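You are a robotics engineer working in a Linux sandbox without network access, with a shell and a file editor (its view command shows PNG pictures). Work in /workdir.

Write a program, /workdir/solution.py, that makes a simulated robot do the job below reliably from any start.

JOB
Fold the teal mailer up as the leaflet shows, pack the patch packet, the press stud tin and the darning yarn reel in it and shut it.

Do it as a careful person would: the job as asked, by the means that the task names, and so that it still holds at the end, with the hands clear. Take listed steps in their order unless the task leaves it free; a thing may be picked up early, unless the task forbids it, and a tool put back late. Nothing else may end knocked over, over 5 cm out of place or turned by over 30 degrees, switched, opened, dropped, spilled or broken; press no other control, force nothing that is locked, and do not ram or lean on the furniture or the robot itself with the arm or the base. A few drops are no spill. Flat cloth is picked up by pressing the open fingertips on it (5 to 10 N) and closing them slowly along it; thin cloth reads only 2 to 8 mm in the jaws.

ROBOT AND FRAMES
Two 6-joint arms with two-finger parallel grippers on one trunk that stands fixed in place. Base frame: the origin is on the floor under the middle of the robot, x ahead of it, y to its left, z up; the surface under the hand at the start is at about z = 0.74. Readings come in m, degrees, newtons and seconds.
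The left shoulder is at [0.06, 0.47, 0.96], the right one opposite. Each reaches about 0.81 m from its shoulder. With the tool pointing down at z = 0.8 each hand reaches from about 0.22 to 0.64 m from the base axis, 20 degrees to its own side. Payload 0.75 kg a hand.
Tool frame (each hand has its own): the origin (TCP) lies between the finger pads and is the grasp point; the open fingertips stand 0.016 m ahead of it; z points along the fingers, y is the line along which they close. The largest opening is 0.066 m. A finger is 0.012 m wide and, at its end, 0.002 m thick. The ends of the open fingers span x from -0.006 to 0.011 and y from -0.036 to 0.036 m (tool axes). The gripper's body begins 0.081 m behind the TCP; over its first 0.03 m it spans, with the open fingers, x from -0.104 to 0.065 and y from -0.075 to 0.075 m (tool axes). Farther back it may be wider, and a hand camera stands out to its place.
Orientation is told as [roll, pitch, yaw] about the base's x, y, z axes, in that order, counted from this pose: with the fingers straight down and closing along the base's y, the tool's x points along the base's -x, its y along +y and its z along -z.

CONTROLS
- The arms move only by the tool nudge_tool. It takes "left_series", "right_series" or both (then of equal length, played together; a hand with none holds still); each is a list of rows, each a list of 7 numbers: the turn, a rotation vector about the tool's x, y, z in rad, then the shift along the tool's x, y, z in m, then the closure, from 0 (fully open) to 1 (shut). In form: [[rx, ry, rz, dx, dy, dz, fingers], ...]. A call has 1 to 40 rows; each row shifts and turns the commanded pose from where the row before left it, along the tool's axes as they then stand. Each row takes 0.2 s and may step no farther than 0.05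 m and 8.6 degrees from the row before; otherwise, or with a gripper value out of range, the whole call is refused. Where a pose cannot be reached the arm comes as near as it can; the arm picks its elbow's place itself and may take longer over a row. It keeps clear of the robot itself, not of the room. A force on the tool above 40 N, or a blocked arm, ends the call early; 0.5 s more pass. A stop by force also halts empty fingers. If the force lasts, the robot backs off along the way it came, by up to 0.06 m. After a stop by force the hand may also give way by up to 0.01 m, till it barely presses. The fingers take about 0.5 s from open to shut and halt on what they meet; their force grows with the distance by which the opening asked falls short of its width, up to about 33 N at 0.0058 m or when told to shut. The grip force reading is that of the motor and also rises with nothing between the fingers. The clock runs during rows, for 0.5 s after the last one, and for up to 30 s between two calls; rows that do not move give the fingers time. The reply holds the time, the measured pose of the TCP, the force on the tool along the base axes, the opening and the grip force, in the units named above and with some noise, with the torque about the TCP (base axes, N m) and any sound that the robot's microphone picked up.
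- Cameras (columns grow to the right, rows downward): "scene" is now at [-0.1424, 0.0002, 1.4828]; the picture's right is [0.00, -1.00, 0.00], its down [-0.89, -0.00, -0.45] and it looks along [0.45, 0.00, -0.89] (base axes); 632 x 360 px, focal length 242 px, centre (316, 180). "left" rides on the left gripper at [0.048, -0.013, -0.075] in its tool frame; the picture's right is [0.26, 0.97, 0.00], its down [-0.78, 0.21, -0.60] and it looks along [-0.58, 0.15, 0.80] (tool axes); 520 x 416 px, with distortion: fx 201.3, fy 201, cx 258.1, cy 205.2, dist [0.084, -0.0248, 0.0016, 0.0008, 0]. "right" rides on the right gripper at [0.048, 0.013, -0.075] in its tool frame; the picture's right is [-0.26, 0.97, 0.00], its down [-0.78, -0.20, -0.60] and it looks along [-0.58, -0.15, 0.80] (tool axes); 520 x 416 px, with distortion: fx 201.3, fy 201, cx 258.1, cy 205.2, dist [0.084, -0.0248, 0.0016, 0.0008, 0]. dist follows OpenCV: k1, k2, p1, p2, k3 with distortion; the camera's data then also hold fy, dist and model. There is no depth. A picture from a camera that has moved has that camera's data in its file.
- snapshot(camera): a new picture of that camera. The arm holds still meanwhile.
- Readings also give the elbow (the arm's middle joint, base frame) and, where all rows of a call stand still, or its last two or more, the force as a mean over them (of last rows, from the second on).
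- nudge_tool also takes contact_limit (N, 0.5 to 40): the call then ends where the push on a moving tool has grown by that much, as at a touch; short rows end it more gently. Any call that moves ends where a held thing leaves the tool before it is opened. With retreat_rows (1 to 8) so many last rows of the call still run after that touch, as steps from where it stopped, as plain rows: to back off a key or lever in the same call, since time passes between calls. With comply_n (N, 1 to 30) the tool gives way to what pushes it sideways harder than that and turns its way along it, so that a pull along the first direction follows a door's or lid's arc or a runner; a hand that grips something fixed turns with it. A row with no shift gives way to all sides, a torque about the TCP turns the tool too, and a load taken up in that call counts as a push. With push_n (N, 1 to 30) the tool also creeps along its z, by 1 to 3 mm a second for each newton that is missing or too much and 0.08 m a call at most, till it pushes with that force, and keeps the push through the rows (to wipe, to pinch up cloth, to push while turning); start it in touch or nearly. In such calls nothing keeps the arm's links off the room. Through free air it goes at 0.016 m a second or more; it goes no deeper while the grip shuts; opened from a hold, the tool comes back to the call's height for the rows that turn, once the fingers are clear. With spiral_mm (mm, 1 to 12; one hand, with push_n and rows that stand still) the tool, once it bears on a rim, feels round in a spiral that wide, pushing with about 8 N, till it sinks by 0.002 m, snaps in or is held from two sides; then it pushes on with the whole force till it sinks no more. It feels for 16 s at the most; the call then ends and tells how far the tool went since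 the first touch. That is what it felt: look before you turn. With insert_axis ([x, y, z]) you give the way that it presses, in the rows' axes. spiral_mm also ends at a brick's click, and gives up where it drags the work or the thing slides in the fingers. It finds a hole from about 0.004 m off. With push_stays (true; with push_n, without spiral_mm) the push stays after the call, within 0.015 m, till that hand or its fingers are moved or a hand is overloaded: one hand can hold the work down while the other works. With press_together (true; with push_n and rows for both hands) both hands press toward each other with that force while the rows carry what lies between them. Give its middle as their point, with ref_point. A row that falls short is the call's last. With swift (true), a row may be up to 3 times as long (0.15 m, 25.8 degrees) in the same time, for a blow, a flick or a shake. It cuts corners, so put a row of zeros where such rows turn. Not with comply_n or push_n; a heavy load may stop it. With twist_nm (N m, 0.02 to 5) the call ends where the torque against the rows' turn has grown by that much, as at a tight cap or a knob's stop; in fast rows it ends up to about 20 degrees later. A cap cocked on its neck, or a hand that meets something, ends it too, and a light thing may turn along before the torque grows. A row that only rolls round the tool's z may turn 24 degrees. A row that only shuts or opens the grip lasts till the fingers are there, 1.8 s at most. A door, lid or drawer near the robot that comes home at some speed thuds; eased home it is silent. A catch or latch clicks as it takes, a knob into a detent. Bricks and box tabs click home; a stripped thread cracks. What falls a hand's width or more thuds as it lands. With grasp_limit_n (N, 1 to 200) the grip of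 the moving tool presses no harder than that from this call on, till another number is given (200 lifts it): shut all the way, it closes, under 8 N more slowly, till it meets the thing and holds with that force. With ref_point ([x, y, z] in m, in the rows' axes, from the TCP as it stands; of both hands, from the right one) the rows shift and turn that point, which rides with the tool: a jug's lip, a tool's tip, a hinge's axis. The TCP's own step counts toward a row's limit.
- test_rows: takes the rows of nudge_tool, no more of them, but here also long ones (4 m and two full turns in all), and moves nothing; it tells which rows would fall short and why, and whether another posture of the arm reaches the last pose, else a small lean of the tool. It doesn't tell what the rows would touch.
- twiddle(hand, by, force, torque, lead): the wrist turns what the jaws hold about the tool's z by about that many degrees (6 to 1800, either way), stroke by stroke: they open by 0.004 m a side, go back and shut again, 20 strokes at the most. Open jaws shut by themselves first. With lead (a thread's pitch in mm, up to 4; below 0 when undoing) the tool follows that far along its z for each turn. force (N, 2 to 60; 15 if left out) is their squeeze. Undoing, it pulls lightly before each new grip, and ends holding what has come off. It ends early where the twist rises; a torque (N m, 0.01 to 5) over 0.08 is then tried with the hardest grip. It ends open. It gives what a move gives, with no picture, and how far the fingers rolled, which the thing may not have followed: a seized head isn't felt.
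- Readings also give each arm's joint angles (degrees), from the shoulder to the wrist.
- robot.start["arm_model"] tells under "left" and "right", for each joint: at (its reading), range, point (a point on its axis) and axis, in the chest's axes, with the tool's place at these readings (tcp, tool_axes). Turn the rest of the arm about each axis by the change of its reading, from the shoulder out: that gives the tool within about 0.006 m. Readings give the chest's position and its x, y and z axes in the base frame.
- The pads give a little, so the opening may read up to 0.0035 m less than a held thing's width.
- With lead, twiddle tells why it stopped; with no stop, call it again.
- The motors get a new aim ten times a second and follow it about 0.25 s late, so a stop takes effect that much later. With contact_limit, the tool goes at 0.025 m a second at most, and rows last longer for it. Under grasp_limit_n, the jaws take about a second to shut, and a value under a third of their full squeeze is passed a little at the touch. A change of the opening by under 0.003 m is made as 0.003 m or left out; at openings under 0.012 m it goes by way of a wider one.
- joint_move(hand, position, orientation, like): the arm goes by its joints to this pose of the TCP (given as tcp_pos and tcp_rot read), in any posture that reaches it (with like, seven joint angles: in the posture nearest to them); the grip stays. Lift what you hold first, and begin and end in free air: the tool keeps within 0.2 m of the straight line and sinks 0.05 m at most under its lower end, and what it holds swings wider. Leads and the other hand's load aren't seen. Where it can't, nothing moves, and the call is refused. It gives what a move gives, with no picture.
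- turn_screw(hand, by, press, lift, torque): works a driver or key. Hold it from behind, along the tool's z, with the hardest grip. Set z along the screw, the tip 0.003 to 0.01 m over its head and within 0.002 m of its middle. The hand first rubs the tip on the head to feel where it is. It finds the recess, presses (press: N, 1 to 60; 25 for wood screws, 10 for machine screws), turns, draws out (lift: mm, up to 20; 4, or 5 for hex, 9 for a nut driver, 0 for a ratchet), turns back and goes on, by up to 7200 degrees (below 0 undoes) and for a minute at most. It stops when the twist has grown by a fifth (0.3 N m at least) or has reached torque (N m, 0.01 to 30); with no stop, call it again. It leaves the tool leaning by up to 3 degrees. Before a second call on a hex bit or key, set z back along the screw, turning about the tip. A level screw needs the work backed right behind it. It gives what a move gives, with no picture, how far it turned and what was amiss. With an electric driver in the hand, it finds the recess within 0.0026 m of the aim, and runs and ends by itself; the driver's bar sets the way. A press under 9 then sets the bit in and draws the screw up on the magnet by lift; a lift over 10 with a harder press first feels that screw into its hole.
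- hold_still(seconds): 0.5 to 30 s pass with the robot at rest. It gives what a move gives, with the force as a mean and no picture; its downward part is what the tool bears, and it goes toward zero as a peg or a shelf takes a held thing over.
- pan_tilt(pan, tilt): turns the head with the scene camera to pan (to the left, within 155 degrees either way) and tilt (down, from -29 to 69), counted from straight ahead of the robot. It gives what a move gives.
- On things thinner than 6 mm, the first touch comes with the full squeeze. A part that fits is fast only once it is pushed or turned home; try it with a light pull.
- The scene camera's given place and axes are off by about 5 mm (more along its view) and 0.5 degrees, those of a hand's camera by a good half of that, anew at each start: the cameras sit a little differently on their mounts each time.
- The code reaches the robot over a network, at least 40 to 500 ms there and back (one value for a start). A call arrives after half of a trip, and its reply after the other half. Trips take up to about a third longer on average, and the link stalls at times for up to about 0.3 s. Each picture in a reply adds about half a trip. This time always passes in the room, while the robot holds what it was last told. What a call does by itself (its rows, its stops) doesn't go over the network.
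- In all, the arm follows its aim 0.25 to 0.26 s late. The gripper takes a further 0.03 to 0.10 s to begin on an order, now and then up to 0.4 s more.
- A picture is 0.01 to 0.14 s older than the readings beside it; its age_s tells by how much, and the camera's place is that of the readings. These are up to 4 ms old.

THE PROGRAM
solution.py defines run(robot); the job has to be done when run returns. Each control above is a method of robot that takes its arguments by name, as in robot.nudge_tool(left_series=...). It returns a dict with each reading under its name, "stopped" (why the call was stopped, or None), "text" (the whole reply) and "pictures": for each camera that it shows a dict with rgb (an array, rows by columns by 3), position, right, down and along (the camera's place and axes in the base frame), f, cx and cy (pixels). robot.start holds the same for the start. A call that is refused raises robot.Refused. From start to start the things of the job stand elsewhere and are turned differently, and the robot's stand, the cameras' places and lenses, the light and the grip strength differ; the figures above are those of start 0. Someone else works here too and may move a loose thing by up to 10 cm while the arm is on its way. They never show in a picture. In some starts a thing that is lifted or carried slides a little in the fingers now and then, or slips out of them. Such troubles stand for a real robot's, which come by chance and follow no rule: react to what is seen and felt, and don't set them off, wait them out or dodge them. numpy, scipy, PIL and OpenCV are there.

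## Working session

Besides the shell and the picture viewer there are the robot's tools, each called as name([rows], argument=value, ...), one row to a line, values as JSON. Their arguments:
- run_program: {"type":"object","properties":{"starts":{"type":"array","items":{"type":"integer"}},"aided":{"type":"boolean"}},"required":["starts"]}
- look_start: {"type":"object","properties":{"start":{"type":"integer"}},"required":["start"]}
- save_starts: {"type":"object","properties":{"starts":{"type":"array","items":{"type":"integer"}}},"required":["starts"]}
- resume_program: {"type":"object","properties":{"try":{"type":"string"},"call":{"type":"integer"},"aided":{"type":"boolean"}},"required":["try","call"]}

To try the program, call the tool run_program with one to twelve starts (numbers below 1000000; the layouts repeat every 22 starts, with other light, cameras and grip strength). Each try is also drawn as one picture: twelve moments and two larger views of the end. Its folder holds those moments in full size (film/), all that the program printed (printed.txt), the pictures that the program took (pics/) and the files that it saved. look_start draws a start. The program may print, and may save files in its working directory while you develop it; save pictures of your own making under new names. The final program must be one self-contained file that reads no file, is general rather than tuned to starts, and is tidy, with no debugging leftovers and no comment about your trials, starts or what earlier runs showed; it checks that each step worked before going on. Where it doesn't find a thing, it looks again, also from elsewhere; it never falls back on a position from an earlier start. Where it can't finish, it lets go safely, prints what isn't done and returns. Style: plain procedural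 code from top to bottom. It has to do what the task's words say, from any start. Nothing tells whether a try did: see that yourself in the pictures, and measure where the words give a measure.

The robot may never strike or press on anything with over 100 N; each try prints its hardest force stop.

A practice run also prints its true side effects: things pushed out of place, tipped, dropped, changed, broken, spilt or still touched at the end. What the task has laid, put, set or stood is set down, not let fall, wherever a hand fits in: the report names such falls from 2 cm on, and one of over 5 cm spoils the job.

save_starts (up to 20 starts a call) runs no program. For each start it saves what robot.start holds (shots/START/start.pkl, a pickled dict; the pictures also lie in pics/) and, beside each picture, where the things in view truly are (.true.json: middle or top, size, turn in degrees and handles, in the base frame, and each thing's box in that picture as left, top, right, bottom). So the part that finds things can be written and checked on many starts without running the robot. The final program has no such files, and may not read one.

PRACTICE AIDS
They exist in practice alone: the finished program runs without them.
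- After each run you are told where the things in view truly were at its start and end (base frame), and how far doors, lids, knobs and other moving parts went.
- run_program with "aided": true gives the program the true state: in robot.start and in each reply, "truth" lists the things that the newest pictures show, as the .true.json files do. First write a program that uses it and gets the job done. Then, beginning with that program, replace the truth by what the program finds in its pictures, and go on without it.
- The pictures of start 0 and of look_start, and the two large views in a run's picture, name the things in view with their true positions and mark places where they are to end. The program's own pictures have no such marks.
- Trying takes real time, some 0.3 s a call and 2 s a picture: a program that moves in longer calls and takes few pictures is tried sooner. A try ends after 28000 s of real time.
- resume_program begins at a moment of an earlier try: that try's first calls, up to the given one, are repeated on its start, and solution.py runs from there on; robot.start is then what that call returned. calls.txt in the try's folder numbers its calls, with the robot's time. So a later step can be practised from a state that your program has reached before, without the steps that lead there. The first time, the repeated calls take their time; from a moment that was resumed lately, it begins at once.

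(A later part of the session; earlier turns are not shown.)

```bash
cd /workdir && cat d2/g_look.py d2/z_run.py mk.sh key.sh sum.sh s2.sh; cat d2/f_find.py
```

```text
# ---------------------------------------------------------------- looking

SURVEY = [((60, 290, 190), (0.35, -0.7, 0.6), (1, 0, 0)), ((110, 450, 130), (0.42, 0, 0.9), (1, 0, 0)),
          ((50, 440, 70), (0.72, 0.45, 0.53), (0.2, -0.3, -1)), ((150, 340, 70), (0.87, 0.06, 0.48), (0, 0, -1)),
          ((180, 380, 70), (0.82, 0, 0.57), (0, -1, 0)), ((80, 370, 80), (0, -0.47, 0.88), (0, -1, 0)),
          ((230, 470, 110), (0, -0.33, 0.95), (0.8, 0.6, 0)), ((200, 400, 130), (0, -0.33, 0.95), (0, 1, 0)),
          ((40, 270, 70), (0.3, 0.42, 1), (0, 1, 0))]


def snap(s):
    camera = HAND.get(s, "scene")
    reply = S["robot"].snapshot(camera=camera)
    dev_snap(s, reply)
    return make_view(s, reply["pictures"][camera])


def parked(s):
    return dict(p=vec(300 * s, 330, 240), R=tool((0.15 * s, 0, 1), (0.6 * s, -0.8, 0)), push=NO_PUSH, wrist=1)


def calibrate():
    """Both hands look at the flat blank from many sides, which tells how far the arms and cameras err."""
    S.update(arm={s: np.zeros(12) for s in HAND}, mount={s: np.zeros(6) for s in (*HAND, SCENE)})
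    for s in HAND:
        take_over(s)
    move({s: [dict(parked(s), gap=66)] for s in HAND})
    S["reply"] = S["robot"].pan_tilt(pan=0, tilt=52)
    views = [snap(SCENE)]
    S["box"] = locate(views[0], flat_box(0, 350))
    require(cover(views[0], S["box"]) > 0.8, "the flat mailer is not in sight")
    for s in HAND:
        mirror = vec(s, 1, 1)
        for p, wrist, camera in SURVEY:
            move({s: [dict(p=mirror * p, R=tool(mirror * wrist, mirror * camera), wrist=1), {}]})
            views.append(snap(s))
        move({s: [parked(s)]})
    views.append(snap(SCENE))
    dev_note("flips", (evidence(views[0]) * evidence(views[-1]) < 0).sum())
    require((evidence(views[0]) * evidence(views[-1]) < 0).sum() < 150, "the mailer moved during the survey")
    S["box"], support = fit_cameras(views, S["box"])
    dev_calibrated(support)
    for s in HAND:
        S["aim"][s]["p"], S["aim"][s]["R"] = true_pose(s, S["joints"][s])
    require(np.median(support) > 0.7, "the survey's pictures do not agree")


def levelled(box):
    return dict(box, p=vec(*box["p"][:2], 0), R=rz(yaw_of(box)))


def yaw_of(box):
    return np.degrees(np.arctan2(box["R"][1, 0], box["R"][0, 0]))


def look(*hands, others=()):
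    """Updates the mailer's place and creases from the scene camera and these hands'. others: what else it may be like."""
    if dev_dry(): return
    views = [snap(s) for s in (SCENE, *hands)]
    box, doubt = likeliest(views, others, S["box"]), (5, 5, 5, 4, 4, 4)
    if box["p"][2] < 3.5:
        box, doubt = levelled(box), (5, 5, 0.5, 0.5, 0.5, 3)
    if box["p"][2] < 3.5 and not S["hold"]:
        elsewhere = locate(views[0], box)
        if likeness(views[0], elsewhere) > 1.1 * likeness(views[0], box):
            box = likeliest(views, [dict(other, p=elsewhere["p"], R=elsewhere["R"]) for other in others], elsewhere)
    holds = [(hold, tip_pose(s), vec(3, 3, 1, 2, 2, 3)) for s, hold in S["hold"].items()]
    slack = [np.repeat((0.5, 0.03) if view["s"] == SCENE else (0.7, 0.15), 3) for view in views]
    dev_before(box, doubt, holds)
    S["box"], sigma, support = fit_box(views, box, [*doubt, *(S["doubt"][name] for name in CREASES)], slack, holds)
    dev_looked(views, sigma, support)
    for s in S["hold"]:
        note_hold(s)
    return views


def note_hold(s):
    """Notes how far the card has slid and turned between the fingers of a hand."""
    panel, _, axes = S["hold"][s]
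    p0, R0 = frames(S["box"])[panel]
    p, R = tip_pose(s)
    S["hold"][s] = (panel, vec(*((p - p0) @ R0)[:2], MID), rz(turn_of(R0.T @ R @ axes.T)[2]) @ axes)


def find(name):
    """Seeks a thing all over the table: with the scene camera, then with a hand's from several places."""
    if dev_dry(): return S["things"].setdefault(name, dict(p={PACKET: vec(-274, 523, 0), TIN: vec(311, 378, 0), REEL: vec(221, 505, 0)}[name], yaw=18, lying=False))
    thing, s = find_in(snap(SCENE), name, vec(0, 440, 0), (480, 220)), PACKER[name]
    for x, y in ((50, 330), (340, 300), (340, 440), (260, 500)):
        if thing is None:
            move({s: [dict(parked(s), p=vec(x * s, y, 170), gap=66), {}]})
            thing = find_in(snap(s), name, vec((x - 40) * s, y + 50, 0), (150, 130))
    require(thing, "the %s is not in sight" % name)
    S["things"][name] = thing
    return thing


# ---------------------------------------------------------------- the job

def draw_back():
    """After a mishap: forgets lost grips and parks each hand that neither carries a thing nor holds the mailer up."""
    for s in list(S["widths"]):
        if gap(s) < 0.4 * S["widths"][s] or S["hold"].get(s, ("front",))[0] not in ("front", "lid"):
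            del S["widths"][s]
            S["hold"].pop(s, None)
    for s in HAND:
        if s not in S["widths"]:
            take_over(s)
            open_hand(s, gap(s) + 22)
            move({s: [backed(S["aim"][s], 60)]})
            move({s: [*outward(s, 30), parked(s)]})


def attempt(step, *arguments):
    """Whether a step worked within a few tries."""
    for again in range(4):
        try:
            if again:
                draw_back()
            step(*arguments)
            return True
        except RuntimeError as trouble:
            print("Trouble:", trouble)
            dev_peek()
            mark("trouble")
    return False


STEPS = [("cal", calibrate), ("walls", raise_walls), ("lbe", fold_ear, LEFT, "back"), ("lfe", fold_ear, LEFT, "front"),
         ("rbe", fold_ear, RIGHT, "back"), ("rfe", fold_ear, RIGHT, "front"), ("rwall", lock_wall, RIGHT), ("lwall", lock_wall, LEFT),
         ("packet", pack, PACKET), ("tin", pack, TIN), ("reel", pack, REEL),
         ("creased", crease_wings), ("wings", squeeze_wings), ("tuck", crease_tuck), ("shut", shut_lid)]
FROM = []


def run(robot):
    begin(robot)
    steps = STEPS
    if robot.start["t"] > 1:
        steps = STEPS[[n for n, *_ in STEPS].index(resume(robot)) + 1:]
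    try:
        for name, *step in steps:
            if not attempt(*step):
                print("NOT DONE", name)
                return
            mark(name)
    except Exception:
        import traceback
        print(traceback.format_exc())
        mark("crash")
# sh mk.sh [mark RUN...] -> solution.py (dev build); prints the call numbers to resume from
cat d2/a_base.py d2/b_move.py d2/c_dev.py d2/e_see.py d2/f_find.py d2/g_look.py d2/h_steps.py d2/z_run.py > solution.py
if [ -n "$1" ]; then m=$1; shift; echo "FROM = '$*'.split()" >> solution.py; for r in $*; do echo $r $(sh call.sh $r $m); done; fi
true
# sh key.sh RUN : one block of key figures per start
for d in runs/$1*; do python3 - $d <<'PY'
import sys,re
t=open(sys.argv[1]+'/out.txt').read(); L=t.split('\n'); o=[]
g=lambda l,k:(re.search(r'\b'+k+r'=(-?\d+)',l) or [0,'0'])[1]
for l in L:
    l=re.sub(r' +',' ',l)
    if l.startswith('== MARK'): o.append('['+l.split()[2]+']' if l.split()[2]!='shut' else '[shut t%s]'%l.split()[4])
    elif 'Trouble' in l or 'NOT DONE' in l or 'Traceback' in l or 'stopped in' in l or 'REFUSED' in l or 'thud' in l or 'out of reach' in l: o.append('\n  !!'+l.strip()[:110]+'\n ')
    elif '(fold_back_wall)' in l: o.append('b%s/%s'%(g(l,'back'),g(l,'lid')))
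    elif '(roll_wall)' in l and 'gap' in o[-1]: o.append('b%s t%s/%s'%(g(l,'back'),g(l,'Rtop'),g(l,'Ltop')))
    elif re.match(r'#\d+ hold_front',l): o.append('b%s/%s'%(g(l,'back'),g(l,'lid')))
    elif re.match(r'#\d+ (squeeze_wings|crease_tuck|press_lid|\(tuck_in\))',l): o.append('w%s,%s l%s t%s'%(g(l,'Lwing'),g(l,'Rwing'),g(l,'lid'),g(l,'tuck')) if 'wings' in l else 'l%s t%s'%(g(l,'lid'),g(l,'tuck')))
    elif re.match(r' \. (gap|click|flips)',l): o.append(l[3:].replace(' ',':'))
    elif l.startswith(' . ear'): o.append('e'+l.split()[2])
    elif l.startswith(' . onward'): o.append('slide')
    elif l.startswith(' . tips'): o[-1]+='.'
    elif l.startswith(' . in tray'): o.append('in'+l.split()[-1])
print(sys.argv[1][5:],' '.join(o))
PY
done
# sh sum.sh RUN [from-mark] [width] : compact log of all starts of a run
for d in runs/$1*; do echo "--- $d"; awk -v m="MARK $2 " 'BEGIN{on=(m=="MARK  ")} on{print} index($0,m){on=1}' $d/out.txt | grep -v -e '^cal support' -e ' \. find' -e 'stops so far' -e 'ITEM.*t [0-9]\.' | sed 's/\[ */[/g; s/\. / /g; s/\.\]/]/g; s/-0\([] ]\)/0\1/g; s/  */ /g' | cut -c1-${3:-200}; done
# sh s2.sh RUN mark lines [width]: log of the lid phase without the tray's settled creases
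sh sum.sh $1 $2 400 | grep -v ITEM | sed 's/front=[89].?* back=[89].?* //; s/[LR]top=..?* //g; s/[LR]inner=..?* //g; s/[LR]top[+-][0-9]* //g; s/[LR]inner[+-][0-9]* //g' | head -$3 | cut -c1-${4:-220}


def evidence(view):
    """For each pixel: 1 on teal, -1 where there is surely no mailer, 0 on the dark robot."""
    if "evidence" not in view:
        view["evidence"] = ((tealness(view["rgb"]) > 0.14) * 1.0 - background(view, view["rgb"])).astype(np.float32)
    return view["evidence"]


def silhouette(view, box):
    mask = np.zeros(view["rgb"].shape[:2], np.float32)
    for k, (p0, R0) in enumerate(frames(box).values()):
        pixels = project(view, p0 + RIM[RIM_PANEL == k] @ R0.T)
        cv2.fillPoly(mask, [np.clip(8 * pixels, -2e4, 2e4).astype(np.int32)], 1, shift=3)
    return mask


def cover(view, box):
    """The share of teal in what shows of the place where the box is thought to be."""
    seen = silhouette(view, box) * evidence(view)
    return (seen > 0).sum() / (abs(seen).sum() + 30)


def on_level(view, pixel, z):
    """The point at height z that a pixel of the scene camera shows."""
    ray = view["R"] @ vec(*(pixel - view["centre"]) / view["f"], 1)
    return view["c"] + ray * (z - view["c"][2]) / ray[2]


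def locate(view, box):
    """Seeks the mailer, in its present shape, all over the near part of the table in a scene view."""
    middle = box["p"] + vec(0, 0, 0.4 * max(p[2] + R[2] @ vec(*np.mean(PANELS[name][3], 0), 0) for name, (p, R) in frames(box).items()))
    teal = np.pad(evidence(view), 50)
    for turns in (np.arange(-60, 61, 6), np.arange(-9, 10, 1.5)):
        tries = []
        for yaw in turns:
            turned = dict(box, R=rz(yaw) @ box["R"])
            _, score, _, at = cv2.minMaxLoc(cv2.matchTemplate(teal, silhouette(view, turned), cv2.TM_CCORR))
            tries.append((score, on_level(view, project(view, middle) + at - 50, middle[2]) - middle, turned))
        _, shift, box = max(tries, key=lambda t: t[0])
        box, middle = dict(box, p=box["p"] + shift), middle + shift
    return box


def likeness(view, box):
    """The teal area, less the background's, in square mm, within the box's silhouette."""
    return (silhouette(view, box) * evidence(view)).sum() * (np.linalg.norm(box["p"] - view["c"]) / view["f"][0]) ** 2


def likeliest(views, boxes, guess):
    """The box that suits the views best; the guess stands unless another is clearly better."""
    return max([guess, *boxes], key=lambda box: sum(likeness(view, box) for view in views) + 200 * (box is guess))


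# The things to pack: half length, half width and height. Their colours are told against the wood's.
PACKET, TIN, REEL = "patch packet", "press stud tin", "darning yarn reel"
SIZE = {PACKET: (35, 22, 18), TIN: (24, 24, 20), REEL: (17, 17, 30)}
TINT = {name: vec(*t) for name, t in dict(paper=(0, -0.2, -0.3), blue=(-0.3, -0.55, -0.7), grey=(-0.3, -0.12, -0.18), cream=(0.15, -0.1, -0.17),
                                          red=(-0.6, 0.6, -0.08), flange=(0, 0.04, -0.06), shade=(-0.6, 0.12, 0.05), hole=(-1, 0.05, 0),
                                          yarn=(-0.7, 0.1, 0.5)).items()}
TINT_WEIGHT = vec(0.3, 1.5, 1)
LEAST_SCORE = {PACKET: 0.68, TIN: 0.5, REEL: 0.57}


def tints(view):
    """Brightness, redness and yellowness of each pixel against the wood's; zero on the robot and the mailer."""
    def tint(rgb):
        logs = np.log(rgb + 12)
        return np.stack([logs.mean(-1), logs[..., 0] - logs[..., 1], logs[..., 1] - logs[..., 2]], -1)
    rgb = view["rgb"]
    X, Y = np.meshgrid(np.arange(-500, 501, 10.0), np.arange(240, 660, 10.0))
    table = colours(view, project(view, np.stack([X, Y, 0 * X], -1)))
    wood = tint(table[background(view, table)])
    teal = cv2.dilate(((tealness(rgb) > 0.05) & (rgb[..., 2] < 1.12 * rgb[..., 1])).astype(np.uint8), np.ones((3, 3)))
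    level = np.maximum(rgb.max(2), 3 * (rgb[..., 1] - rgb[..., 2])) / view["bright"]
    shown = np.clip((level - 0.3) / 0.15, 0, 1) * (1 - teal)
    return ((tint(rgb) - (np.median(wood, 0) if len(wood) else 0)) * TINT_WEIGHT * shown[..., None]).astype(np.float32)


def portrait(name, lying, yaw, lean, step):
    """How a thing looks when a picture is laid on the level of its top; lean is the shift for each mm of depth."""
    length, width, height = SIZE[name]
    grid = np.stack(np.meshgrid(*[np.arange(-56, 57, step)] * 2), -1)
    picture = np.zeros((*grid.shape[:2], 3), np.float32)
    for depth in np.linspace(height, -4 * lying, 13):
        x, y = np.moveaxis((grid - lean * depth) @ rz(yaw)[:2, :2], -1, 0)
        r, along = (np.hypot(depth + width - height, y), abs(x)) if lying else (np.hypot(x, y), abs(depth - height / 2))
        if name == PACKET:
            inside = (abs(x) < length) & (abs(y) < width)
            parts = [(inside, "grey")] if depth else [(inside, "paper"), (inside & (y < -9.3), "blue")]
        elif name == TIN:
            parts = [(r < width, "red" if depth < 9 else "grey"), (r < (0 if depth else 21.3), "cream")]
        else:
            end = (along > 12) & (along <= 15)
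            parts = [((r < 15) & (along < 15), "yarn"), (end & (r < width), "shade" if lying else "flange"), (end & (r < 2.6), "hole")]
        for where, colour in parts:
            picture[where] = TINT[colour] * TINT_WEIGHT
    return picture


def match(view, tint, name, lying, centre, reach, step, yaws):
    """The score, place and turn of the best likeness to a thing within reach of a centre."""
    top = centre + SIZE[name][2] * UP
    X, Y = np.meshgrid(*(np.arange(-r - 56, r + 57, step) for r in reach))
    points = top + np.stack([X, Y, 0 * X], -1)
    patch = cv2.remap(tint, project(view, points).astype(np.float32), None, cv2.INTER_LINEAR)
    below = view["c"][1] + (points[..., 1] - view["c"][1]) * view["c"][2] / max(view["c"][2] - top[2], 30)
    patch[(below < TABLE_EDGE + 8) | (below > 690)] = 0
    ray = view["c"] - top
    tries = []
    for yaw in yaws if name == PACKET or lying else [0]:
        picture = portrait(name, lying, yaw, ray[:2] / max(ray[2], 30), step)
        window = cv2.dilate(picture.any(2).astype(np.float32), np.ones((2 * int(6 / step) + 1,) * 2))
        picture = cv2.GaussianBlur(picture, (0, 0), 0.9 * np.linalg.norm(ray) / view["f"][0] / step)
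        energy = (picture ** 2).sum()
        there = np.maximum(cv2.matchTemplate((patch ** 2).sum(2), window, cv2.TM_CCORR), 0)
        _, score, _, at = cv2.minMaxLoc(cv2.matchTemplate(patch, picture, cv2.TM_CCORR) / np.sqrt(energy * (there + 0.1 * energy)))
        tries.append((score, centre + vec(*(step * vec(*at) - reach), 0), yaw))
    return max(tries, key=lambda t: t[0])


def find_in(view, name, centre, reach):
    """A thing's place and turn in a view, and whether it lies on its side; None if it is not there."""
    tint, tries = tints(view), []
    for lying in (False, True) if name == REEL else (False,):
        _, p, yaw = match(view, tint, name, lying, centre, reach, 2, np.arange(0, 360, 15))
        score, p, yaw = match(view, tint, name, lying, p, (10, 10), 1, yaw + np.arange(-12, 13, 2))
        dev_note("find", name, view["s"], round(score, 2), p, yaw, lying)
        tries.append((score - 0.03 * lying, dict(p=p, yaw=wrap(yaw, 180), lying=lying)))
    score, thing = max(tries, key=lambda t: t[0])
    return thing if score > LEAST_SCORE[name] - 0.12 * (max(reach) < 50) else None
```

run_program(starts=[14,9,2,4,7,20,21,5], aided=true)

```text
start 14: the program ran to its end; ended at 687 s after 409 calls; force stops 0; side effects: none; picture: runs/046_start14/film.png
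truly, at the start (base frame, m): teal mailer middle [0.319, -0.002, 0.741], turned -103.0 degrees; patch packet middle [0.366, 0.281, 0.749], turned -36.0 degrees; teal mailer inside top [0.323, -0.003, 0.743], turned -103.0 degrees; press stud tin middle [0.385, -0.347, 0.75], turned -53.0 degrees; darning yarn reel middle [0.54, -0.263, 0.755], turned -99.0 degrees; teal mailer front wall middle [0.239, 0.017, 0.741], turned to -0.0 degrees (shut 90.0, open 0.0); teal mailer left front ear middle [0.266, 0.127, 0.741], turned to -0.0 degrees (shut 90.0, open 0.0); teal mailer left outer wall middle [0.347, 0.117, 0.741], turned to -0.0 degrees (shut 90.0, open 0.0); teal mailer right back ear middle [0.372, -0.132, 0.741], turned to 0.0 degrees (shut 90.0, open 0.0); teal mailer right lid wing middle [0.456, -0.141, 0.741], turned to 0.0 degrees (shut 90.0, open 0.0); teal mailer right inner wall middle [0.276, -0.184, 0.741], turned to 0.0 degrees (shut 90.0, open 0.0); teal mailer left wall top middle [0.355, 0.148, 0.741], turned to 0.0 degrees (shut 90.0, open 0.0); teal mailer back wall middle [0.4, -0.022, 0.741], turned to -0.0 degrees (shut 90.0, open 0.0); teal mailer right wall top middle [0.283, -0.153, 0.741], turned to 0.0 degrees (shut 90.0, open 0.0); teal mailer left back ear middle [0.425, 0.089, 0.741], turned to 0.0 degrees (shut 90.0, open 0.0); teal mailer right front ear middle [0.213, -0.094, 0.741], turned to -0.0 degrees (shut 90.0, open 0.0)
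truly, at the end (base frame, m): teal mailer left wall top middle [0.378, 0.095, 0.8], turned to 85.0 degrees (shut 90.0, open 0.0); teal mailer right wall top middle [0.368, -0.086, 0.8], turned to 88.3 degrees (shut 90.0, open 0.0); teal mailer left outer wall middle [0.379, 0.098, 0.771], turned to 89.5 degrees (shut 90.0, open 0.0); teal mailer left inner wall middle [0.378, 0.091, 0.772], turned to 94.2 degrees (shut 90.0, open 0.0); teal mailer right outer wall middle [0.367, -0.089, 0.771], turned to 89.5 degrees (shut 90.0, open 0.0); teal mailer right lid wing middle [0.369, -0.076, 0.776], turned to 94.8 degrees (shut 90.0, open 0.0); teal mailer lid middle [0.373, 0.004, 0.797], turned to 91.5 degrees (shut 90.0, open 0.0); teal mailer front wall middle [0.319, 0.008, 0.77], turned to 89.3 degrees (shut 90.0, open 0.0); teal mailer tuck flap middle [0.322, 0.008, 0.769], turned to 88.1 degrees (shut 90.0, open 0.0)
truly, parts that move: teal mailer front wall turns from 90 (shut) to 0 (open) degrees: -0 at the start, -3.5 to 90.2 on the way, 89.3 at the end; teal mailer left front ear turns from 90 (shut) to 0 (open) degrees: -0 at the start, -0 to 162.2 on the way, 89.5 at the end; teal mailer left outer wall turns from 90 (shut) to 0 (open) degrees: -0 at the start, -1.3 to 90.3 on the way, 89.5 at the end; teal mailer right back ear turns from 90 (shut) to 0 (open) degrees: 0 at the start, -28.2 to 165 on the way, 89.5 at the end; teal mailer right lid wing turns from 90 (shut) to 0 (open) degrees: 0 at the start, -0.7 to 163.6 on the way, 94.8 at the end; teal mailer right inner wall turns from 90 (shut) to 0 (open) degrees: 0 at the start, 0 to 109.7 on the way, 91 at the end; teal mailer left wall top turns from 90 (shut) to 0 (open) degrees: 0 at the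 start, 0 to 98.9 on the way, 85 at the end; teal mailer back wall turns from 90 (shut) to 0 (open) degrees: -0 at the start, -0.5 to 148.3 on the way, 91.1 at the end

start 9: the program ran to its end; ended at 655 s after 381 calls; force stops 0; side effects: none; picture: runs/046_start9/film.png
truly, at the start (base frame, m): teal mailer middle [0.392, -0.013, 0.741], turned -88.0 degrees; patch packet middle [0.471, 0.255, 0.749], turned 14.0 degrees; teal mailer inside top [0.396, -0.013, 0.743], turned -88.0 degrees; press stud tin middle [0.294, -0.229, 0.75], turned -127.0 degrees; darning yarn reel middle [0.562, -0.241, 0.755], turned -114.0 degrees; teal mailer right inner wall middle [0.398, -0.2, 0.741], turned to 0.0 degrees (shut 90.0, open 0.0); teal mailer right wall top middle [0.397, -0.168, 0.741], turned to 0.0 degrees (shut 90.0, open 0.0); teal mailer right outer wall middle [0.396, -0.136, 0.741], turned to -0.0 degrees (shut 90.0, open 0.0); teal mailer right front ear middle [0.314, -0.129, 0.741], turned to -0.0 degrees (shut 90.0, open 0.0); teal mailer right back ear middle [0.477, -0.124, 0.741], turned to 0.0 degrees (shut 90.0, open 0.0); teal mailer left front ear middle [0.307, 0.098, 0.741], turned to -0.0 degrees (shut 90.0, open 0.0); teal mailer front wall middle [0.309, -0.016, 0.741], turned to 0.0 degrees (shut 90.0, open 0.0); teal mailer left outer wall middle [0.388, 0.109, 0.741], turned to -0.0 degrees (shut 90.0, open 0.0); teal mailer left wall top middle [0.387, 0.141, 0.741], turned to 0.0 degrees (shut 90.0, open 0.0); teal mailer left inner wall middle [0.386, 0.173, 0.741], turned to 0.0 degrees (shut 90.0, open 0.0); teal mailer right lid wing middle [0.56, -0.111, 0.741], turned to 0.0 degrees (shut 90.0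, open 0.0)
truly, at the end (base frame, m): teal mailer right wall top middle [0.375, -0.089, 0.8], turned to 90.3 degrees (shut 90.0, open 0.0); teal mailer left wall top middle [0.383, 0.092, 0.8], turned to 89.4 degrees (shut 90.0, open 0.0); teal mailer right outer wall middle [0.375, -0.092, 0.771], turned to 89.5 degrees (shut 90.0, open 0.0); teal mailer left outer wall middle [0.383, 0.095, 0.771], turned to 89.5 degrees (shut 90.0, open 0.0); teal mailer left inner wall middle [0.383, 0.088, 0.771], turned to 89.9 degrees (shut 90.0, open 0.0); teal mailer right lid wing middle [0.377, -0.078, 0.776], turned to 95.0 degrees (shut 90.0, open 0.0); teal mailer lid middle [0.38, 0.002, 0.797], turned to 91.5 degrees (shut 90.0, open 0.0); teal mailer front wall middle [0.325, 0.004, 0.77], turned to 89.3 degrees (shut 90.0, open 0.0); teal mailer tuck flap middle [0.328, 0.004, 0.769], turned to 88.1 degrees (shut 90.0, open 0.0)
truly, parts that move: teal mailer right inner wall turns from 90 (shut) to 0 (open) degrees: 0 at the start, 0 to 109.8 on the way, 89 at the end; teal mailer right wall top turns from 90 (shut) to 0 (open) degrees: 0 at the start, 0 to 98.7 on the way, 90.3 at the end; teal mailer right outer wall turns from 90 (shut) to 0 (open) degrees: -0 at the start, -1.2 to 90.2 on the way, 89.5 at the end; teal mailer right front ear turns from 90 (shut) to 0 (open) degrees: -0 at the start, -1 to 163.6 on the way, 89.5 at the end; teal mailer right back ear turns from 90 (shut) to 0 (open) degrees: 0 at the start, -17.4 to 161.5 on the way, 89.5 at the end; teal mailer left front ear turns from 90 (shut) to 0 (open) degrees: -0 at the start, -0 to 157 on the way, 89.5 at the end; teal mailer front wall turns from 90 (shut) to 0 (open) degrees: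 0 at the start, -4.9 to 90.9 on the way, 89.3 at the end; teal mailer left outer wall turns from 90 (shut) to 0 (open) degrees: -0 at the start, -1.2 to 90.3 on the way, 89.5 at the end

start 2: the program ran to its end; ended at 431 s after 281 calls; force stops 0; side effects: mk box front is still touched; mk box right roll is still touched; picture: runs/046_start2/film.png
truly, at the start (base frame, m): teal mailer middle [0.352, -0.029, 0.741], turned -116.0 degrees; patch packet middle [0.298, 0.24, 0.749], turned -32.0 degrees; teal mailer inside top [0.356, -0.03, 0.743], turned -116.0 degrees; press stud tin middle [0.314, -0.279, 0.75], turned -78.0 degrees; darning yarn reel middle [0.455, -0.293, 0.755], turned -68.0 degrees; teal mailer left front ear middle [0.329, 0.109, 0.741], turned to -0.0 degrees (shut 90.0, open 0.0); teal mailer left outer wall middle [0.406, 0.082, 0.741], turned to -0.0 degrees (shut 90.0, open 0.0); teal mailer left wall top middle [0.42, 0.111, 0.741], turned to 0.0 degrees (shut 90.0, open 0.0); teal mailer left inner wall middle [0.434, 0.139, 0.741], turned to 0.0 degrees (shut 90.0, open 0.0); teal mailer front wall middle [0.278, 0.008, 0.741], turned to 0.0 degrees (shut 90.0, open 0.0); teal mailer left back ear middle [0.476, 0.038, 0.741], turned to 0.0 degrees (shut 90.0, open 0.0); teal mailer back wall middle [0.427, -0.065, 0.741], turned to -0.0 degrees (shut 90.0, open 0.0); teal mailer right back ear middle [0.376, -0.166, 0.741], turned to 0.0 degrees (shut 90.0, open 0.0); teal mailer right lid wing middle [0.455, -0.194, 0.741], turned to 0.0 degrees (shut 90.0, open 0.0); teal mailer right inner wall middle [0.27, -0.196, 0.741], turned to 0.0 degrees (shut 90.0, open 0.0); teal mailer right wall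 top middle [0.284, -0.168, 0.741], turned to 0.0 degrees (shut 90.0, open 0.0)
truly, at the end (base frame, m): teal mailer middle [0.38, 0.0, 0.741], turned -90.0 degrees; patch packet middle [0.295, 0.323, 0.749], turned -32.0 degrees; teal mailer inside top [0.384, 0.0, 0.743], turned -90.0 degrees; press stud tin middle [0.313, -0.302, 0.75], turned -77.0 degrees; darning yarn reel middle [0.455, -0.293, 0.755], turned -68.0 degrees; teal mailer front wall middle [0.326, 0.001, 0.77], turned to 90.3 degrees (shut 90.0, open 0.0); teal mailer right front ear middle [0.349, -0.089, 0.769], turned to 89.5 degrees (shut 90.0, open 0.0); teal mailer left lid wing middle [0.436, 0.103, 0.853], turned to 0.7 degrees (shut 90.0, open 0.0); teal mailer right inner wall middle [0.379, -0.086, 0.771], turned to 87.3 degrees (shut 90.0, open 0.0); teal mailer right outer wall middle [0.379, -0.093, 0.771], turned to 89.5 degrees (shut 90.0, open 0.0); teal mailer right wall top middle [0.379, -0.09, 0.799], turned to 92.0 degrees (shut 90.0, open 0.0); teal mailer left inner wall middle [0.381, 0.149, 0.783], turned to 1.2 degrees (shut 90.0, open 0.0); teal mailer left front ear middle [0.35, 0.092, 0.769], turned to 87.5 degrees (shut 90.0, open 0.0); teal mailer right back ear middle [0.41, -0.09, 0.77], turned to 89.5 degrees (shut 90.0, open 0.0); teal mailer left back ear middle [0.411, 0.089, 0.77], turned to 92.8 degrees (shut 90.0, open 0.0); teal mailer back wall middle [0.434, 0.0, 0.771], turned to 88.5 degrees (shut 90.0, open 0.0)
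truly, parts that move: teal mailer left front ear turns from 90 (shut) to 0 (open) degrees: -0 at the start, -0 to 160.6 on the way, 87.5 at the end; teal mailer left outer wall turns from 90 (shut) to 0 (open) degrees: -0 at the start, -1.3 to 15.9 on the way, 6.2 at the end; teal mailer left wall top turns from 90 (shut) to 0 (open) degrees: 0 at the start, 0 to 157.6 on the way, 87.5 at the end; teal mailer left inner wall turns from 90 (shut) to 0 (open) degrees: 0 at the start, 0 to 10.8 on the way, 1.2 at the end; teal mailer front wall turns from 90 (shut) to 0 (open) degrees: 0 at the start, -3.8 to 90.6 on the way, 90.3 at the end; teal mailer left back ear turns from 90 (shut) to 0 (open) degrees: 0 at the start, -28 to 167.8 on the way, 92.8 at the end; teal mailer back wall turns from 90 (shut) to 0 (open) degrees: -0 at the start, -0.7 to 148.2 on the way, 88.5 at the end; teal mailer right back ear turns from 90 (shut) to 0 (open) degrees: 0 at the start, -28 to 165.2 on the way, 89.5 at the end

start 4: the program ran to its end; ended at 634 s after 374 calls; force stops 0; side effects: none; picture: runs/046_start4/film.png
truly, at the start (base frame, m): teal mailer middle [0.355, -0.039, 0.741], turned -57.0 degrees; patch packet middle [0.396, 0.232, 0.749], turned -19.0 degrees; teal mailer inside top [0.359, -0.037, 0.743], turned -57.0 degrees; press stud tin middle [0.302, -0.26, 0.75], turned -53.0 degrees; darning yarn reel middle [0.446, -0.346, 0.755], turned -65.0 degrees; teal mailer right inner wall middle [0.457, -0.196, 0.741], turned to 0.0 degrees (shut 90.0, open 0.0); teal mailer right front ear middle [0.349, -0.179, 0.741], turned to -0.0 degrees (shut 90.0, open 0.0); teal mailer right wall top middle [0.44, -0.169, 0.741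], turned to 0.0 degrees (shut 90.0, open 0.0); teal mailer right outer wall middle [0.422, -0.142, 0.741], turned to -0.0 degrees (shut 90.0, open 0.0); teal mailer left outer wall middle [0.289, 0.063, 0.741], turned to -0.0 degrees (shut 90.0, open 0.0); teal mailer left wall top middle [0.271, 0.09, 0.741], turned to 0.0 degrees (shut 90.0, open 0.0); teal mailer right back ear middle [0.486, -0.09, 0.741], turned to 0.0 degrees (shut 90.0, open 0.0); teal mailer left inner wall middle [0.254, 0.117, 0.741], turned to 0.0 degrees (shut 90.0, open 0.0); teal mailer left front ear middle [0.225, 0.011, 0.741], turned to -0.0 degrees (shut 90.0, open 0.0); teal mailer left back ear middle [0.362, 0.1, 0.741], turned to 0.0 degrees (shut 90.0, open 0.0); teal mailer front wall middle [0.286, -0.085, 0.741], turned to 0.0 degrees (shut 90.0, open 0.0)
truly, at the end (base frame, m): teal mailer right wall top middle [0.375, -0.093, 0.799], turned to 94.7 degrees (shut 90.0, open 0.0); teal mailer left wall top middle [0.384, 0.087, 0.8], turned to 88.1 degrees (shut 90.0, open 0.0); teal mailer right outer wall middle [0.375, -0.097, 0.771], turned to 89.6 degrees (shut 90.0, open 0.0); teal mailer left outer wall middle [0.385, 0.09, 0.771], turned to 89.5 degrees (shut 90.0, open 0.0); teal mailer right lid wing middle [0.377, -0.083, 0.776], turned to 95.4 degrees (shut 90.0, open 0.0); teal mailer left inner wall middle [0.384, 0.083, 0.771], turned to 91.2 degrees (shut 90.0, open 0.0); teal mailer lid middle [0.38, -0.003, 0.797], turned to 91.5 degrees (shut 90.0, open 0.0); teal mailer front wall middle [0.326, 0.0, 0.77], turned to 89.3 degrees (shut 90.0, open 0.0); teal mailer tuck flap middle [0.329, -0.001, 0.769], turned to 88.1 degrees (shut 90.0, open 0.0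); teal mailer back wall middle [0.433, -0.006, 0.771], turned to 91.1 degrees (shut 90.0, open 0.0)
truly, parts that move: teal mailer right inner wall turns from 90 (shut) to 0 (open) degrees: 0 at the start, 0 to 110.1 on the way, 84.6 at the end; teal mailer right front ear turns from 90 (shut) to 0 (open) degrees: -0 at the start, -1.2 to 162.7 on the way, 89.5 at the end; teal mailer right wall top turns from 90 (shut) to 0 (open) degrees: 0 at the start, 0 to 98.3 on the way, 94.7 at the end; teal mailer right outer wall turns from 90 (shut) to 0 (open) degrees: -0 at the start, -1.2 to 90 on the way, 89.6 at the end; teal mailer left outer wall turns from 90 (shut) to 0 (open) degrees: -0 at the start, -1.2 to 90.2 on the way, 89.5 at the end; teal mailer left wall top turns from 90 (shut) to 0 (open) degrees: 0 at the start, 0 to 98.8 on the way, 88.1 at the end; teal mailer right back ear turns from 90 (shut) to 0 (open) degrees: 0 at the start, -26.8 to 161.3 on the way, 89.5 at the end; teal mailer left inner wall turns from 90 (shut) to 0 (open) degrees: 0 at the start, 0 to 101.5 on the way, 91.2 at the end

start 7: the program ran to its end; ended at 646 s after 398 calls; force stops 0; side effects: none; picture: runs/046_start7/film.png
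truly, at the start (base frame, m): teal mailer middle [0.335, 0.022, 0.741], turned -109.0 degrees; patch packet middle [0.462, 0.277, 0.749], turned -20.0 degrees; teal mailer inside top [0.338, 0.021, 0.743], turned -109.0 degrees; press stud tin middle [0.37, -0.267, 0.75], turned -89.0 degrees; darning yarn reel middle [0.539, -0.222, 0.755], turned -57.0 degrees; teal mailer right wall top middle [0.284, -0.124, 0.741], turned to 0.0 degrees (shut 90.0, open 0.0); teal mailer right inner wall middle [0.273, -0.154, 0.741], turned to 0.0 degrees (shut 90.0, open 0.0); teal mailer right outer wall middle [0.294, -0.094, 0.741], turned to -0.0 degrees (shut 90.0, open 0.0); teal mailer right back ear middle [0.374, -0.112, 0.741], turned to 0.0 degrees (shut 90.0, open 0.0); teal mailer right front ear middle [0.22, -0.059, 0.741], turned to -0.0 degrees (shut 90.0, open 0.0); teal mailer right lid wing middle [0.457, -0.13, 0.741], turned to 0.0 degrees (shut 90.0, open 0.0); teal mailer back wall middle [0.413, -0.005, 0.741], turned to -0.0 degrees (shut 90.0, open 0.0); teal mailer lid middle [0.49, -0.032, 0.741], turned to -0.0 degrees (shut 90.0, open 0.0); teal mailer front wall middle [0.257, 0.049, 0.741], turned to 0.0 degrees (shut 90.0, open 0.0); teal mailer left front ear middle [0.295, 0.156, 0.741], turned to -0.0 degrees (shut 90.0, open 0.0); teal mailer left outer wall middle [0.375, 0.138, 0.741], turned to -0.0 degrees (shut 90.0, open 0.0)
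truly, at the end (base frame, m): teal mailer left wall top middle [0.372, 0.095, 0.8], turned to 90.2 degrees (shut 90.0, open 0.0); teal mailer right wall top middle [0.366, -0.085, 0.799], turned to 94.6 degrees (shut 90.0, open 0.0); teal mailer left outer wall middle [0.372, 0.099, 0.771], turned to 89.5 degrees (shut 90.0, open 0.0); teal mailer left inner wall middle [0.372, 0.092, 0.771], turned to 89.1 degrees (shut 90.0, open 0.0); teal mailer right outer wall middle [0.366, -0.088, 0.771], turned to 89.5 degrees (shut 90.0, open 0.0); teal mailer right lid wing middle [0.367, -0.075, 0.776], turned to 95.2 degrees (shut 90.0, open 0.0); teal mailer lid middle [0.369, 0.005, 0.797], turned to 91.5 degrees (shut 90.0, open 0.0); teal mailer front wall middle [0.315, 0.007, 0.77], turned to 89.3 degrees (shut 90.0, open 0.0); teal mailer tuck flap middle [0.318, 0.007, 0.769], turned to 88.1 degrees (shut 90.0, open 0.0)
truly, parts that move: teal mailer right wall top turns from 90 (shut) to 0 (open) degrees: 0 at the start, 0 to 98.4 on the way, 94.6 at the end; teal mailer right inner wall turns from 90 (shut) to 0 (open) degrees: 0 at the start, 0 to 108.7 on the way, 84.7 at the end; teal mailer right outer wall turns from 90 (shut) to 0 (open) degrees: -0 at the start, -1.1 to 90.3 on the way, 89.5 at the end; teal mailer right back ear turns from 90 (shut) to 0 (open) degrees: 0 at the start, -12.7 to 164.8 on the way, 89.5 at the end; teal mailer right front ear turns from 90 (shut) to 0 (open) degrees: -0 at the start, -1.4 to 162.6 on the way, 89.5 at the end; teal mailer right lid wing turns from 90 (shut) to 0 (open) degrees: 0 at the start, -1.2 to 163.4 on the way, 95.2 at the end; teal mailer back wall turns from 90 (shut) to 0 (open) degrees: -0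 at the start, -0.6 to 148.1 on the way, 91.1 at the end; teal mailer lid turns from 90 (shut) to 0 (open) degrees: -0 at the start, -2.1 to 91.5 on the way, 91.5 at the end

start 20: the program ran to its end; ended at 769 s after 396 calls; force stops 1, the hardest at 40 N; side effects: none; picture: runs/046_start20/film.png
truly, at the start (base frame, m): teal mailer middle [0.315, -0.074, 0.741], turned -102.0 degrees; patch packet middle [0.288, 0.289, 0.749], turned -16.0 degrees; teal mailer inside top [0.319, -0.075, 0.743], turned -102.0 degrees; press stud tin middle [0.356, -0.331, 0.75], turned -85.0 degrees; darning yarn reel middle [0.51, -0.269, 0.755], turned -77.0 degrees; teal mailer left front ear middle [0.259, 0.054, 0.741], turned to -0.0 degrees (shut 90.0, open 0.0); teal mailer left outer wall middle [0.34, 0.046, 0.741], turned to -0.0 degrees (shut 90.0, open 0.0); teal mailer left wall top middle [0.347, 0.077, 0.741], turned to 0.0 degrees (shut 90.0, open 0.0); teal mailer front wall middle [0.234, -0.057, 0.741], turned to -0.0 degrees (shut 90.0, open 0.0); teal mailer left inner wall middle [0.354, 0.108, 0.741], turned to 0.0 degrees (shut 90.0, open 0.0); teal mailer left back ear middle [0.418, 0.02, 0.741], turned to 0.0 degrees (shut 90.0, open 0.0); teal mailer back wall middle [0.396, -0.091, 0.741], turned to -0.0 degrees (shut 90.0, open 0.0); teal mailer right front ear middle [0.212, -0.168, 0.741], turned to -0.0 degrees (shut 90.0, open 0.0); teal mailer left lid wing middle [0.498, -0.007, 0.741], turned to 0.0 degrees (shut 90.0, open 0.0); teal mailer right outer wall middle [0.29, -0.194, 0.741], turned to -0.0 degrees (shut 90.0, open 0.0); teal mailer right lid wing middle [0.455, -0.209, 0.741], turned to 0.0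 degrees (shut 90.0, open 0.0)
truly, at the end (base frame, m): teal mailer right wall top middle [0.374, -0.093, 0.8], turned to 90.1 degrees (shut 90.0, open 0.0); teal mailer left wall top middle [0.382, 0.087, 0.799], turned to 94.5 degrees (shut 90.0, open 0.0); teal mailer right outer wall middle [0.374, -0.097, 0.771], turned to 89.5 degrees (shut 90.0, open 0.0); teal mailer left outer wall middle [0.382, 0.09, 0.771], turned to 89.5 degrees (shut 90.0, open 0.0); teal mailer left inner wall middle [0.381, 0.083, 0.77], turned to 84.8 degrees (shut 90.0, open 0.0); teal mailer lid middle [0.378, -0.003, 0.797], turned to 91.5 degrees (shut 90.0, open 0.0); teal mailer front wall middle [0.323, -0.001, 0.77], turned to 89.3 degrees (shut 90.0, open 0.0); teal mailer tuck flap middle [0.327, -0.001, 0.769], turned to 88.1 degrees (shut 90.0, open 0.0)
truly, parts that move: teal mailer left front ear turns from 90 (shut) to 0 (open) degrees: -0 at the start, -0 to 164.7 on the way, 89.5 at the end; teal mailer left outer wall turns from 90 (shut) to 0 (open) degrees: -0 at the start, -1.2 to 90.2 on the way, 89.5 at the end; teal mailer left wall top turns from 90 (shut) to 0 (open) degrees: 0 at the start, 0 to 98.8 on the way, 94.5 at the end; teal mailer front wall turns from 90 (shut) to 0 (open) degrees: -0 at the start, -4.2 to 90.9 on the way, 89.3 at the end; teal mailer left inner wall turns from 90 (shut) to 0 (open) degrees: 0 at the start, 0 to 100.4 on the way, 84.8 at the end; teal mailer left back ear turns from 90 (shut) to 0 (open) degrees: 0 at the start, -30.8 to 162.9 on the way, 89.5 at the end; teal mailer back wall turns from 90 (shut) to 0 (open) degrees: -0 at the start, -0.8 to 148.9 on the way, 91.1 at the end; teal mailer right front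 ear turns from 90 (shut) to 0 (open) degrees: -0 at the start, -0.7 to 163.2 on the way, 89.5 at the end

start 21: the program ran to its end; ended at 744 s after 380 calls; force stops 0; side effects: none; picture: runs/046_start21/film.png
truly, at the start (base frame, m): teal mailer middle [0.339, 0.013, 0.741], turned -68.0 degrees; patch packet middle [0.41, 0.304, 0.749], turned -28.0 degrees; teal mailer inside top [0.343, 0.015, 0.743], turned -68.0 degrees; press stud tin middle [0.464, -0.217, 0.75], turned -58.0 degrees; darning yarn reel middle [0.53, -0.328, 0.755], turned -57.0 degrees; teal mailer right front ear middle [0.307, -0.123, 0.741], turned to -0.0 degrees (shut 90.0, open 0.0); teal mailer right outer wall middle [0.386, -0.1, 0.741], turned to -0.0 degrees (shut 90.0, open 0.0); teal mailer right wall top middle [0.398, -0.13, 0.741], turned to 0.0 degrees (shut 90.0, open 0.0); teal mailer left outer wall middle [0.293, 0.127, 0.741], turned to -0.0 degrees (shut 90.0, open 0.0); teal mailer right inner wall middle [0.41, -0.159, 0.741], turned to 0.0 degrees (shut 90.0, open 0.0); teal mailer left back ear middle [0.372, 0.149, 0.741], turned to 0.0 degrees (shut 90.0, open 0.0); teal mailer left wall top middle [0.281, 0.157, 0.741], turned to 0.0 degrees (shut 90.0, open 0.0); teal mailer left inner wall middle [0.269, 0.186, 0.741], turned to 0.0 degrees (shut 90.0, open 0.0); teal mailer back wall middle [0.416, 0.045, 0.741], turned to -0.0 degrees (shut 90.0, open 0.0); teal mailer left front ear middle [0.221, 0.088, 0.741], turned to -0.0 degrees (shut 90.0, open 0.0); teal mailer front wall middle [0.263, -0.018, 0.741], turned to 0.0 degrees (shut 90.0, open 0.0)
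truly, at the end (base frame, m): teal mailer right wall top middle [0.371, -0.085, 0.799], turned to 94.7 degrees (shut 90.0, open 0.0); teal mailer left wall top middle [0.378, 0.095, 0.8], turned to 90.3 degrees (shut 90.0, open 0.0); teal mailer right outer wall middle [0.371, -0.088, 0.771], turned to 89.6 degrees (shut 90.0, open 0.0); teal mailer right inner wall middle [0.371, -0.081, 0.77], turned to 84.6 degrees (shut 90.0, open 0.0); teal mailer left outer wall middle [0.378, 0.099, 0.771], turned to 89.5 degrees (shut 90.0, open 0.0); teal mailer left inner wall middle [0.378, 0.092, 0.771], turned to 89.0 degrees (shut 90.0, open 0.0); teal mailer lid middle [0.375, 0.005, 0.797], turned to 91.3 degrees (shut 90.0, open 0.0); teal mailer front wall middle [0.32, 0.007, 0.77], turned to 89.2 degrees (shut 90.0, open 0.0); teal mailer tuck flap middle [0.323, 0.007, 0.769], turned to 88.2 degrees (shut 90.0, open 0.0)
truly, parts that move: teal mailer right front ear turns from 90 (shut) to 0 (open) degrees: -0 at the start, -1.6 to 162.4 on the way, 89.5 at the end; teal mailer right outer wall turns from 90 (shut) to 0 (open) degrees: -0 at the start, -1.3 to 90.3 on the way, 89.6 at the end; teal mailer right wall top turns from 90 (shut) to 0 (open) degrees: 0 at the start, 0 to 98.5 on the way, 94.7 at the end; teal mailer left outer wall turns from 90 (shut) to 0 (open) degrees: -0 at the start, -1.3 to 90.2 on the way, 89.5 at the end; teal mailer right inner wall turns from 90 (shut) to 0 (open) degrees: 0 at the start, 0 to 109.9 on the way, 84.6 at the end; teal mailer left back ear turns from 90 (shut) to 0 (open) degrees: 0 at the start, -31.7 to 162.3 on the way, 89.5 at the end; teal mailer left wall top turns from 90 (shut) to 0 (open) degrees: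 0 at the start, 0 to 98.8 on the way, 90.3 at the end; teal mailer left inner wall turns from 90 (shut) to 0 (open) degrees: 0 at the start, 0 to 98.3 on the way, 89 at the end

start 5: the program ran to its end; ended at 602 s after 373 calls; force stops 0; side effects: none; picture: runs/046_start5/film.png
truly, at the start (base frame, m): teal mailer middle [0.362, 0.029, 0.741], turned -122.0 degrees; patch packet middle [0.477, 0.318, 0.749], turned -39.0 degrees; teal mailer inside top [0.365, 0.027, 0.743], turned -122.0 degrees; press stud tin middle [0.335, -0.216, 0.75], turned -78.0 degrees; darning yarn reel middle [0.495, -0.253, 0.755], turned -122.0 degrees; teal mailer left front ear middle [0.353, 0.169, 0.741], turned to -0.0 degrees (shut 90.0, open 0.0); teal mailer left wall top middle [0.444, 0.161, 0.741], turned to 0.0 degrees (shut 90.0, open 0.0); teal mailer left outer wall middle [0.427, 0.133, 0.741], turned to -0.0 degrees (shut 90.0, open 0.0); teal mailer left inner wall middle [0.461, 0.187, 0.741], turned to 0.0 degrees (shut 90.0, open 0.0); teal mailer front wall middle [0.292, 0.073, 0.741], turned to 0.0 degrees (shut 90.0, open 0.0); teal mailer left back ear middle [0.491, 0.082, 0.741], turned to 0.0 degrees (shut 90.0, open 0.0); teal mailer right back ear middle [0.371, -0.11, 0.741], turned to 0.0 degrees (shut 90.0, open 0.0); teal mailer right wall top middle [0.28, -0.102, 0.741], turned to 0.0 degrees (shut 90.0, open 0.0); teal mailer right outer wall middle [0.297, -0.074, 0.741], turned to -0.0 degrees (shut 90.0, open 0.0); teal mailer right inner wall middle [0.263, -0.129, 0.741], turned to 0.0 degrees (shut 90.0, open 0.0); teal mailer right lid wing middle [0.447, -0.146, 0.741], turned to 0.0 degrees (shut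 90.0, open 0.0)
truly, at the end (base frame, m): teal mailer left wall top middle [0.379, 0.09, 0.799], turned to 91.7 degrees (shut 90.0, open 0.0); teal mailer right wall top middle [0.368, -0.09, 0.799], turned to 93.1 degrees (shut 90.0, open 0.0); teal mailer left outer wall middle [0.379, 0.093, 0.771], turned to 89.5 degrees (shut 90.0, open 0.0); teal mailer right outer wall middle [0.368, -0.094, 0.771], turned to 89.5 degrees (shut 90.0, open 0.0); teal mailer left inner wall middle [0.379, 0.086, 0.771], turned to 87.6 degrees (shut 90.0, open 0.0); teal mailer right lid wing middle [0.369, -0.08, 0.776], turned to 94.7 degrees (shut 90.0, open 0.0); teal mailer lid middle [0.374, 0.0, 0.797], turned to 91.5 degrees (shut 90.0, open 0.0); teal mailer front wall middle [0.319, 0.003, 0.77], turned to 89.3 degrees (shut 90.0, open 0.0); teal mailer tuck flap middle [0.322, 0.003, 0.769], turned to 88.1 degrees (shut 90.0, open 0.0); teal mailer back wall middle [0.427, -0.004, 0.771], turned to 91.1 degrees (shut 90.0, open 0.0)
truly, parts that move: teal mailer left front ear turns from 90 (shut) to 0 (open) degrees: -0 at the start, -0 to 164.1 on the way, 89.5 at the end; teal mailer left wall top turns from 90 (shut) to 0 (open) degrees: 0 at the start, 0 to 98.9 on the way, 91.7 at the end; teal mailer left outer wall turns from 90 (shut) to 0 (open) degrees: -0 at the start, -1.2 to 90.3 on the way, 89.5 at the end; teal mailer left inner wall turns from 90 (shut) to 0 (open) degrees: 0 at the start, 0 to 98.7 on the way, 87.6 at the end; teal mailer front wall turns from 90 (shut) to 0 (open) degrees: 0 at the start, -3.3 to 90.2 on the way, 89.3 at the end; teal mailer left back ear turns from 90 (shut) to 0 (open) degrees: 0 at the start, -27.8 to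 161.5 on the way, 89.5 at the end; teal mailer right back ear turns from 90 (shut) to 0 (open) degrees: 0 at the start, -27.8 to 164.3 on the way, 89.5 at the end; teal mailer right wall top turns from 90 (shut) to 0 (open) degrees: 0 at the start, 0 to 98.1 on the way, 93.1 at the end
```

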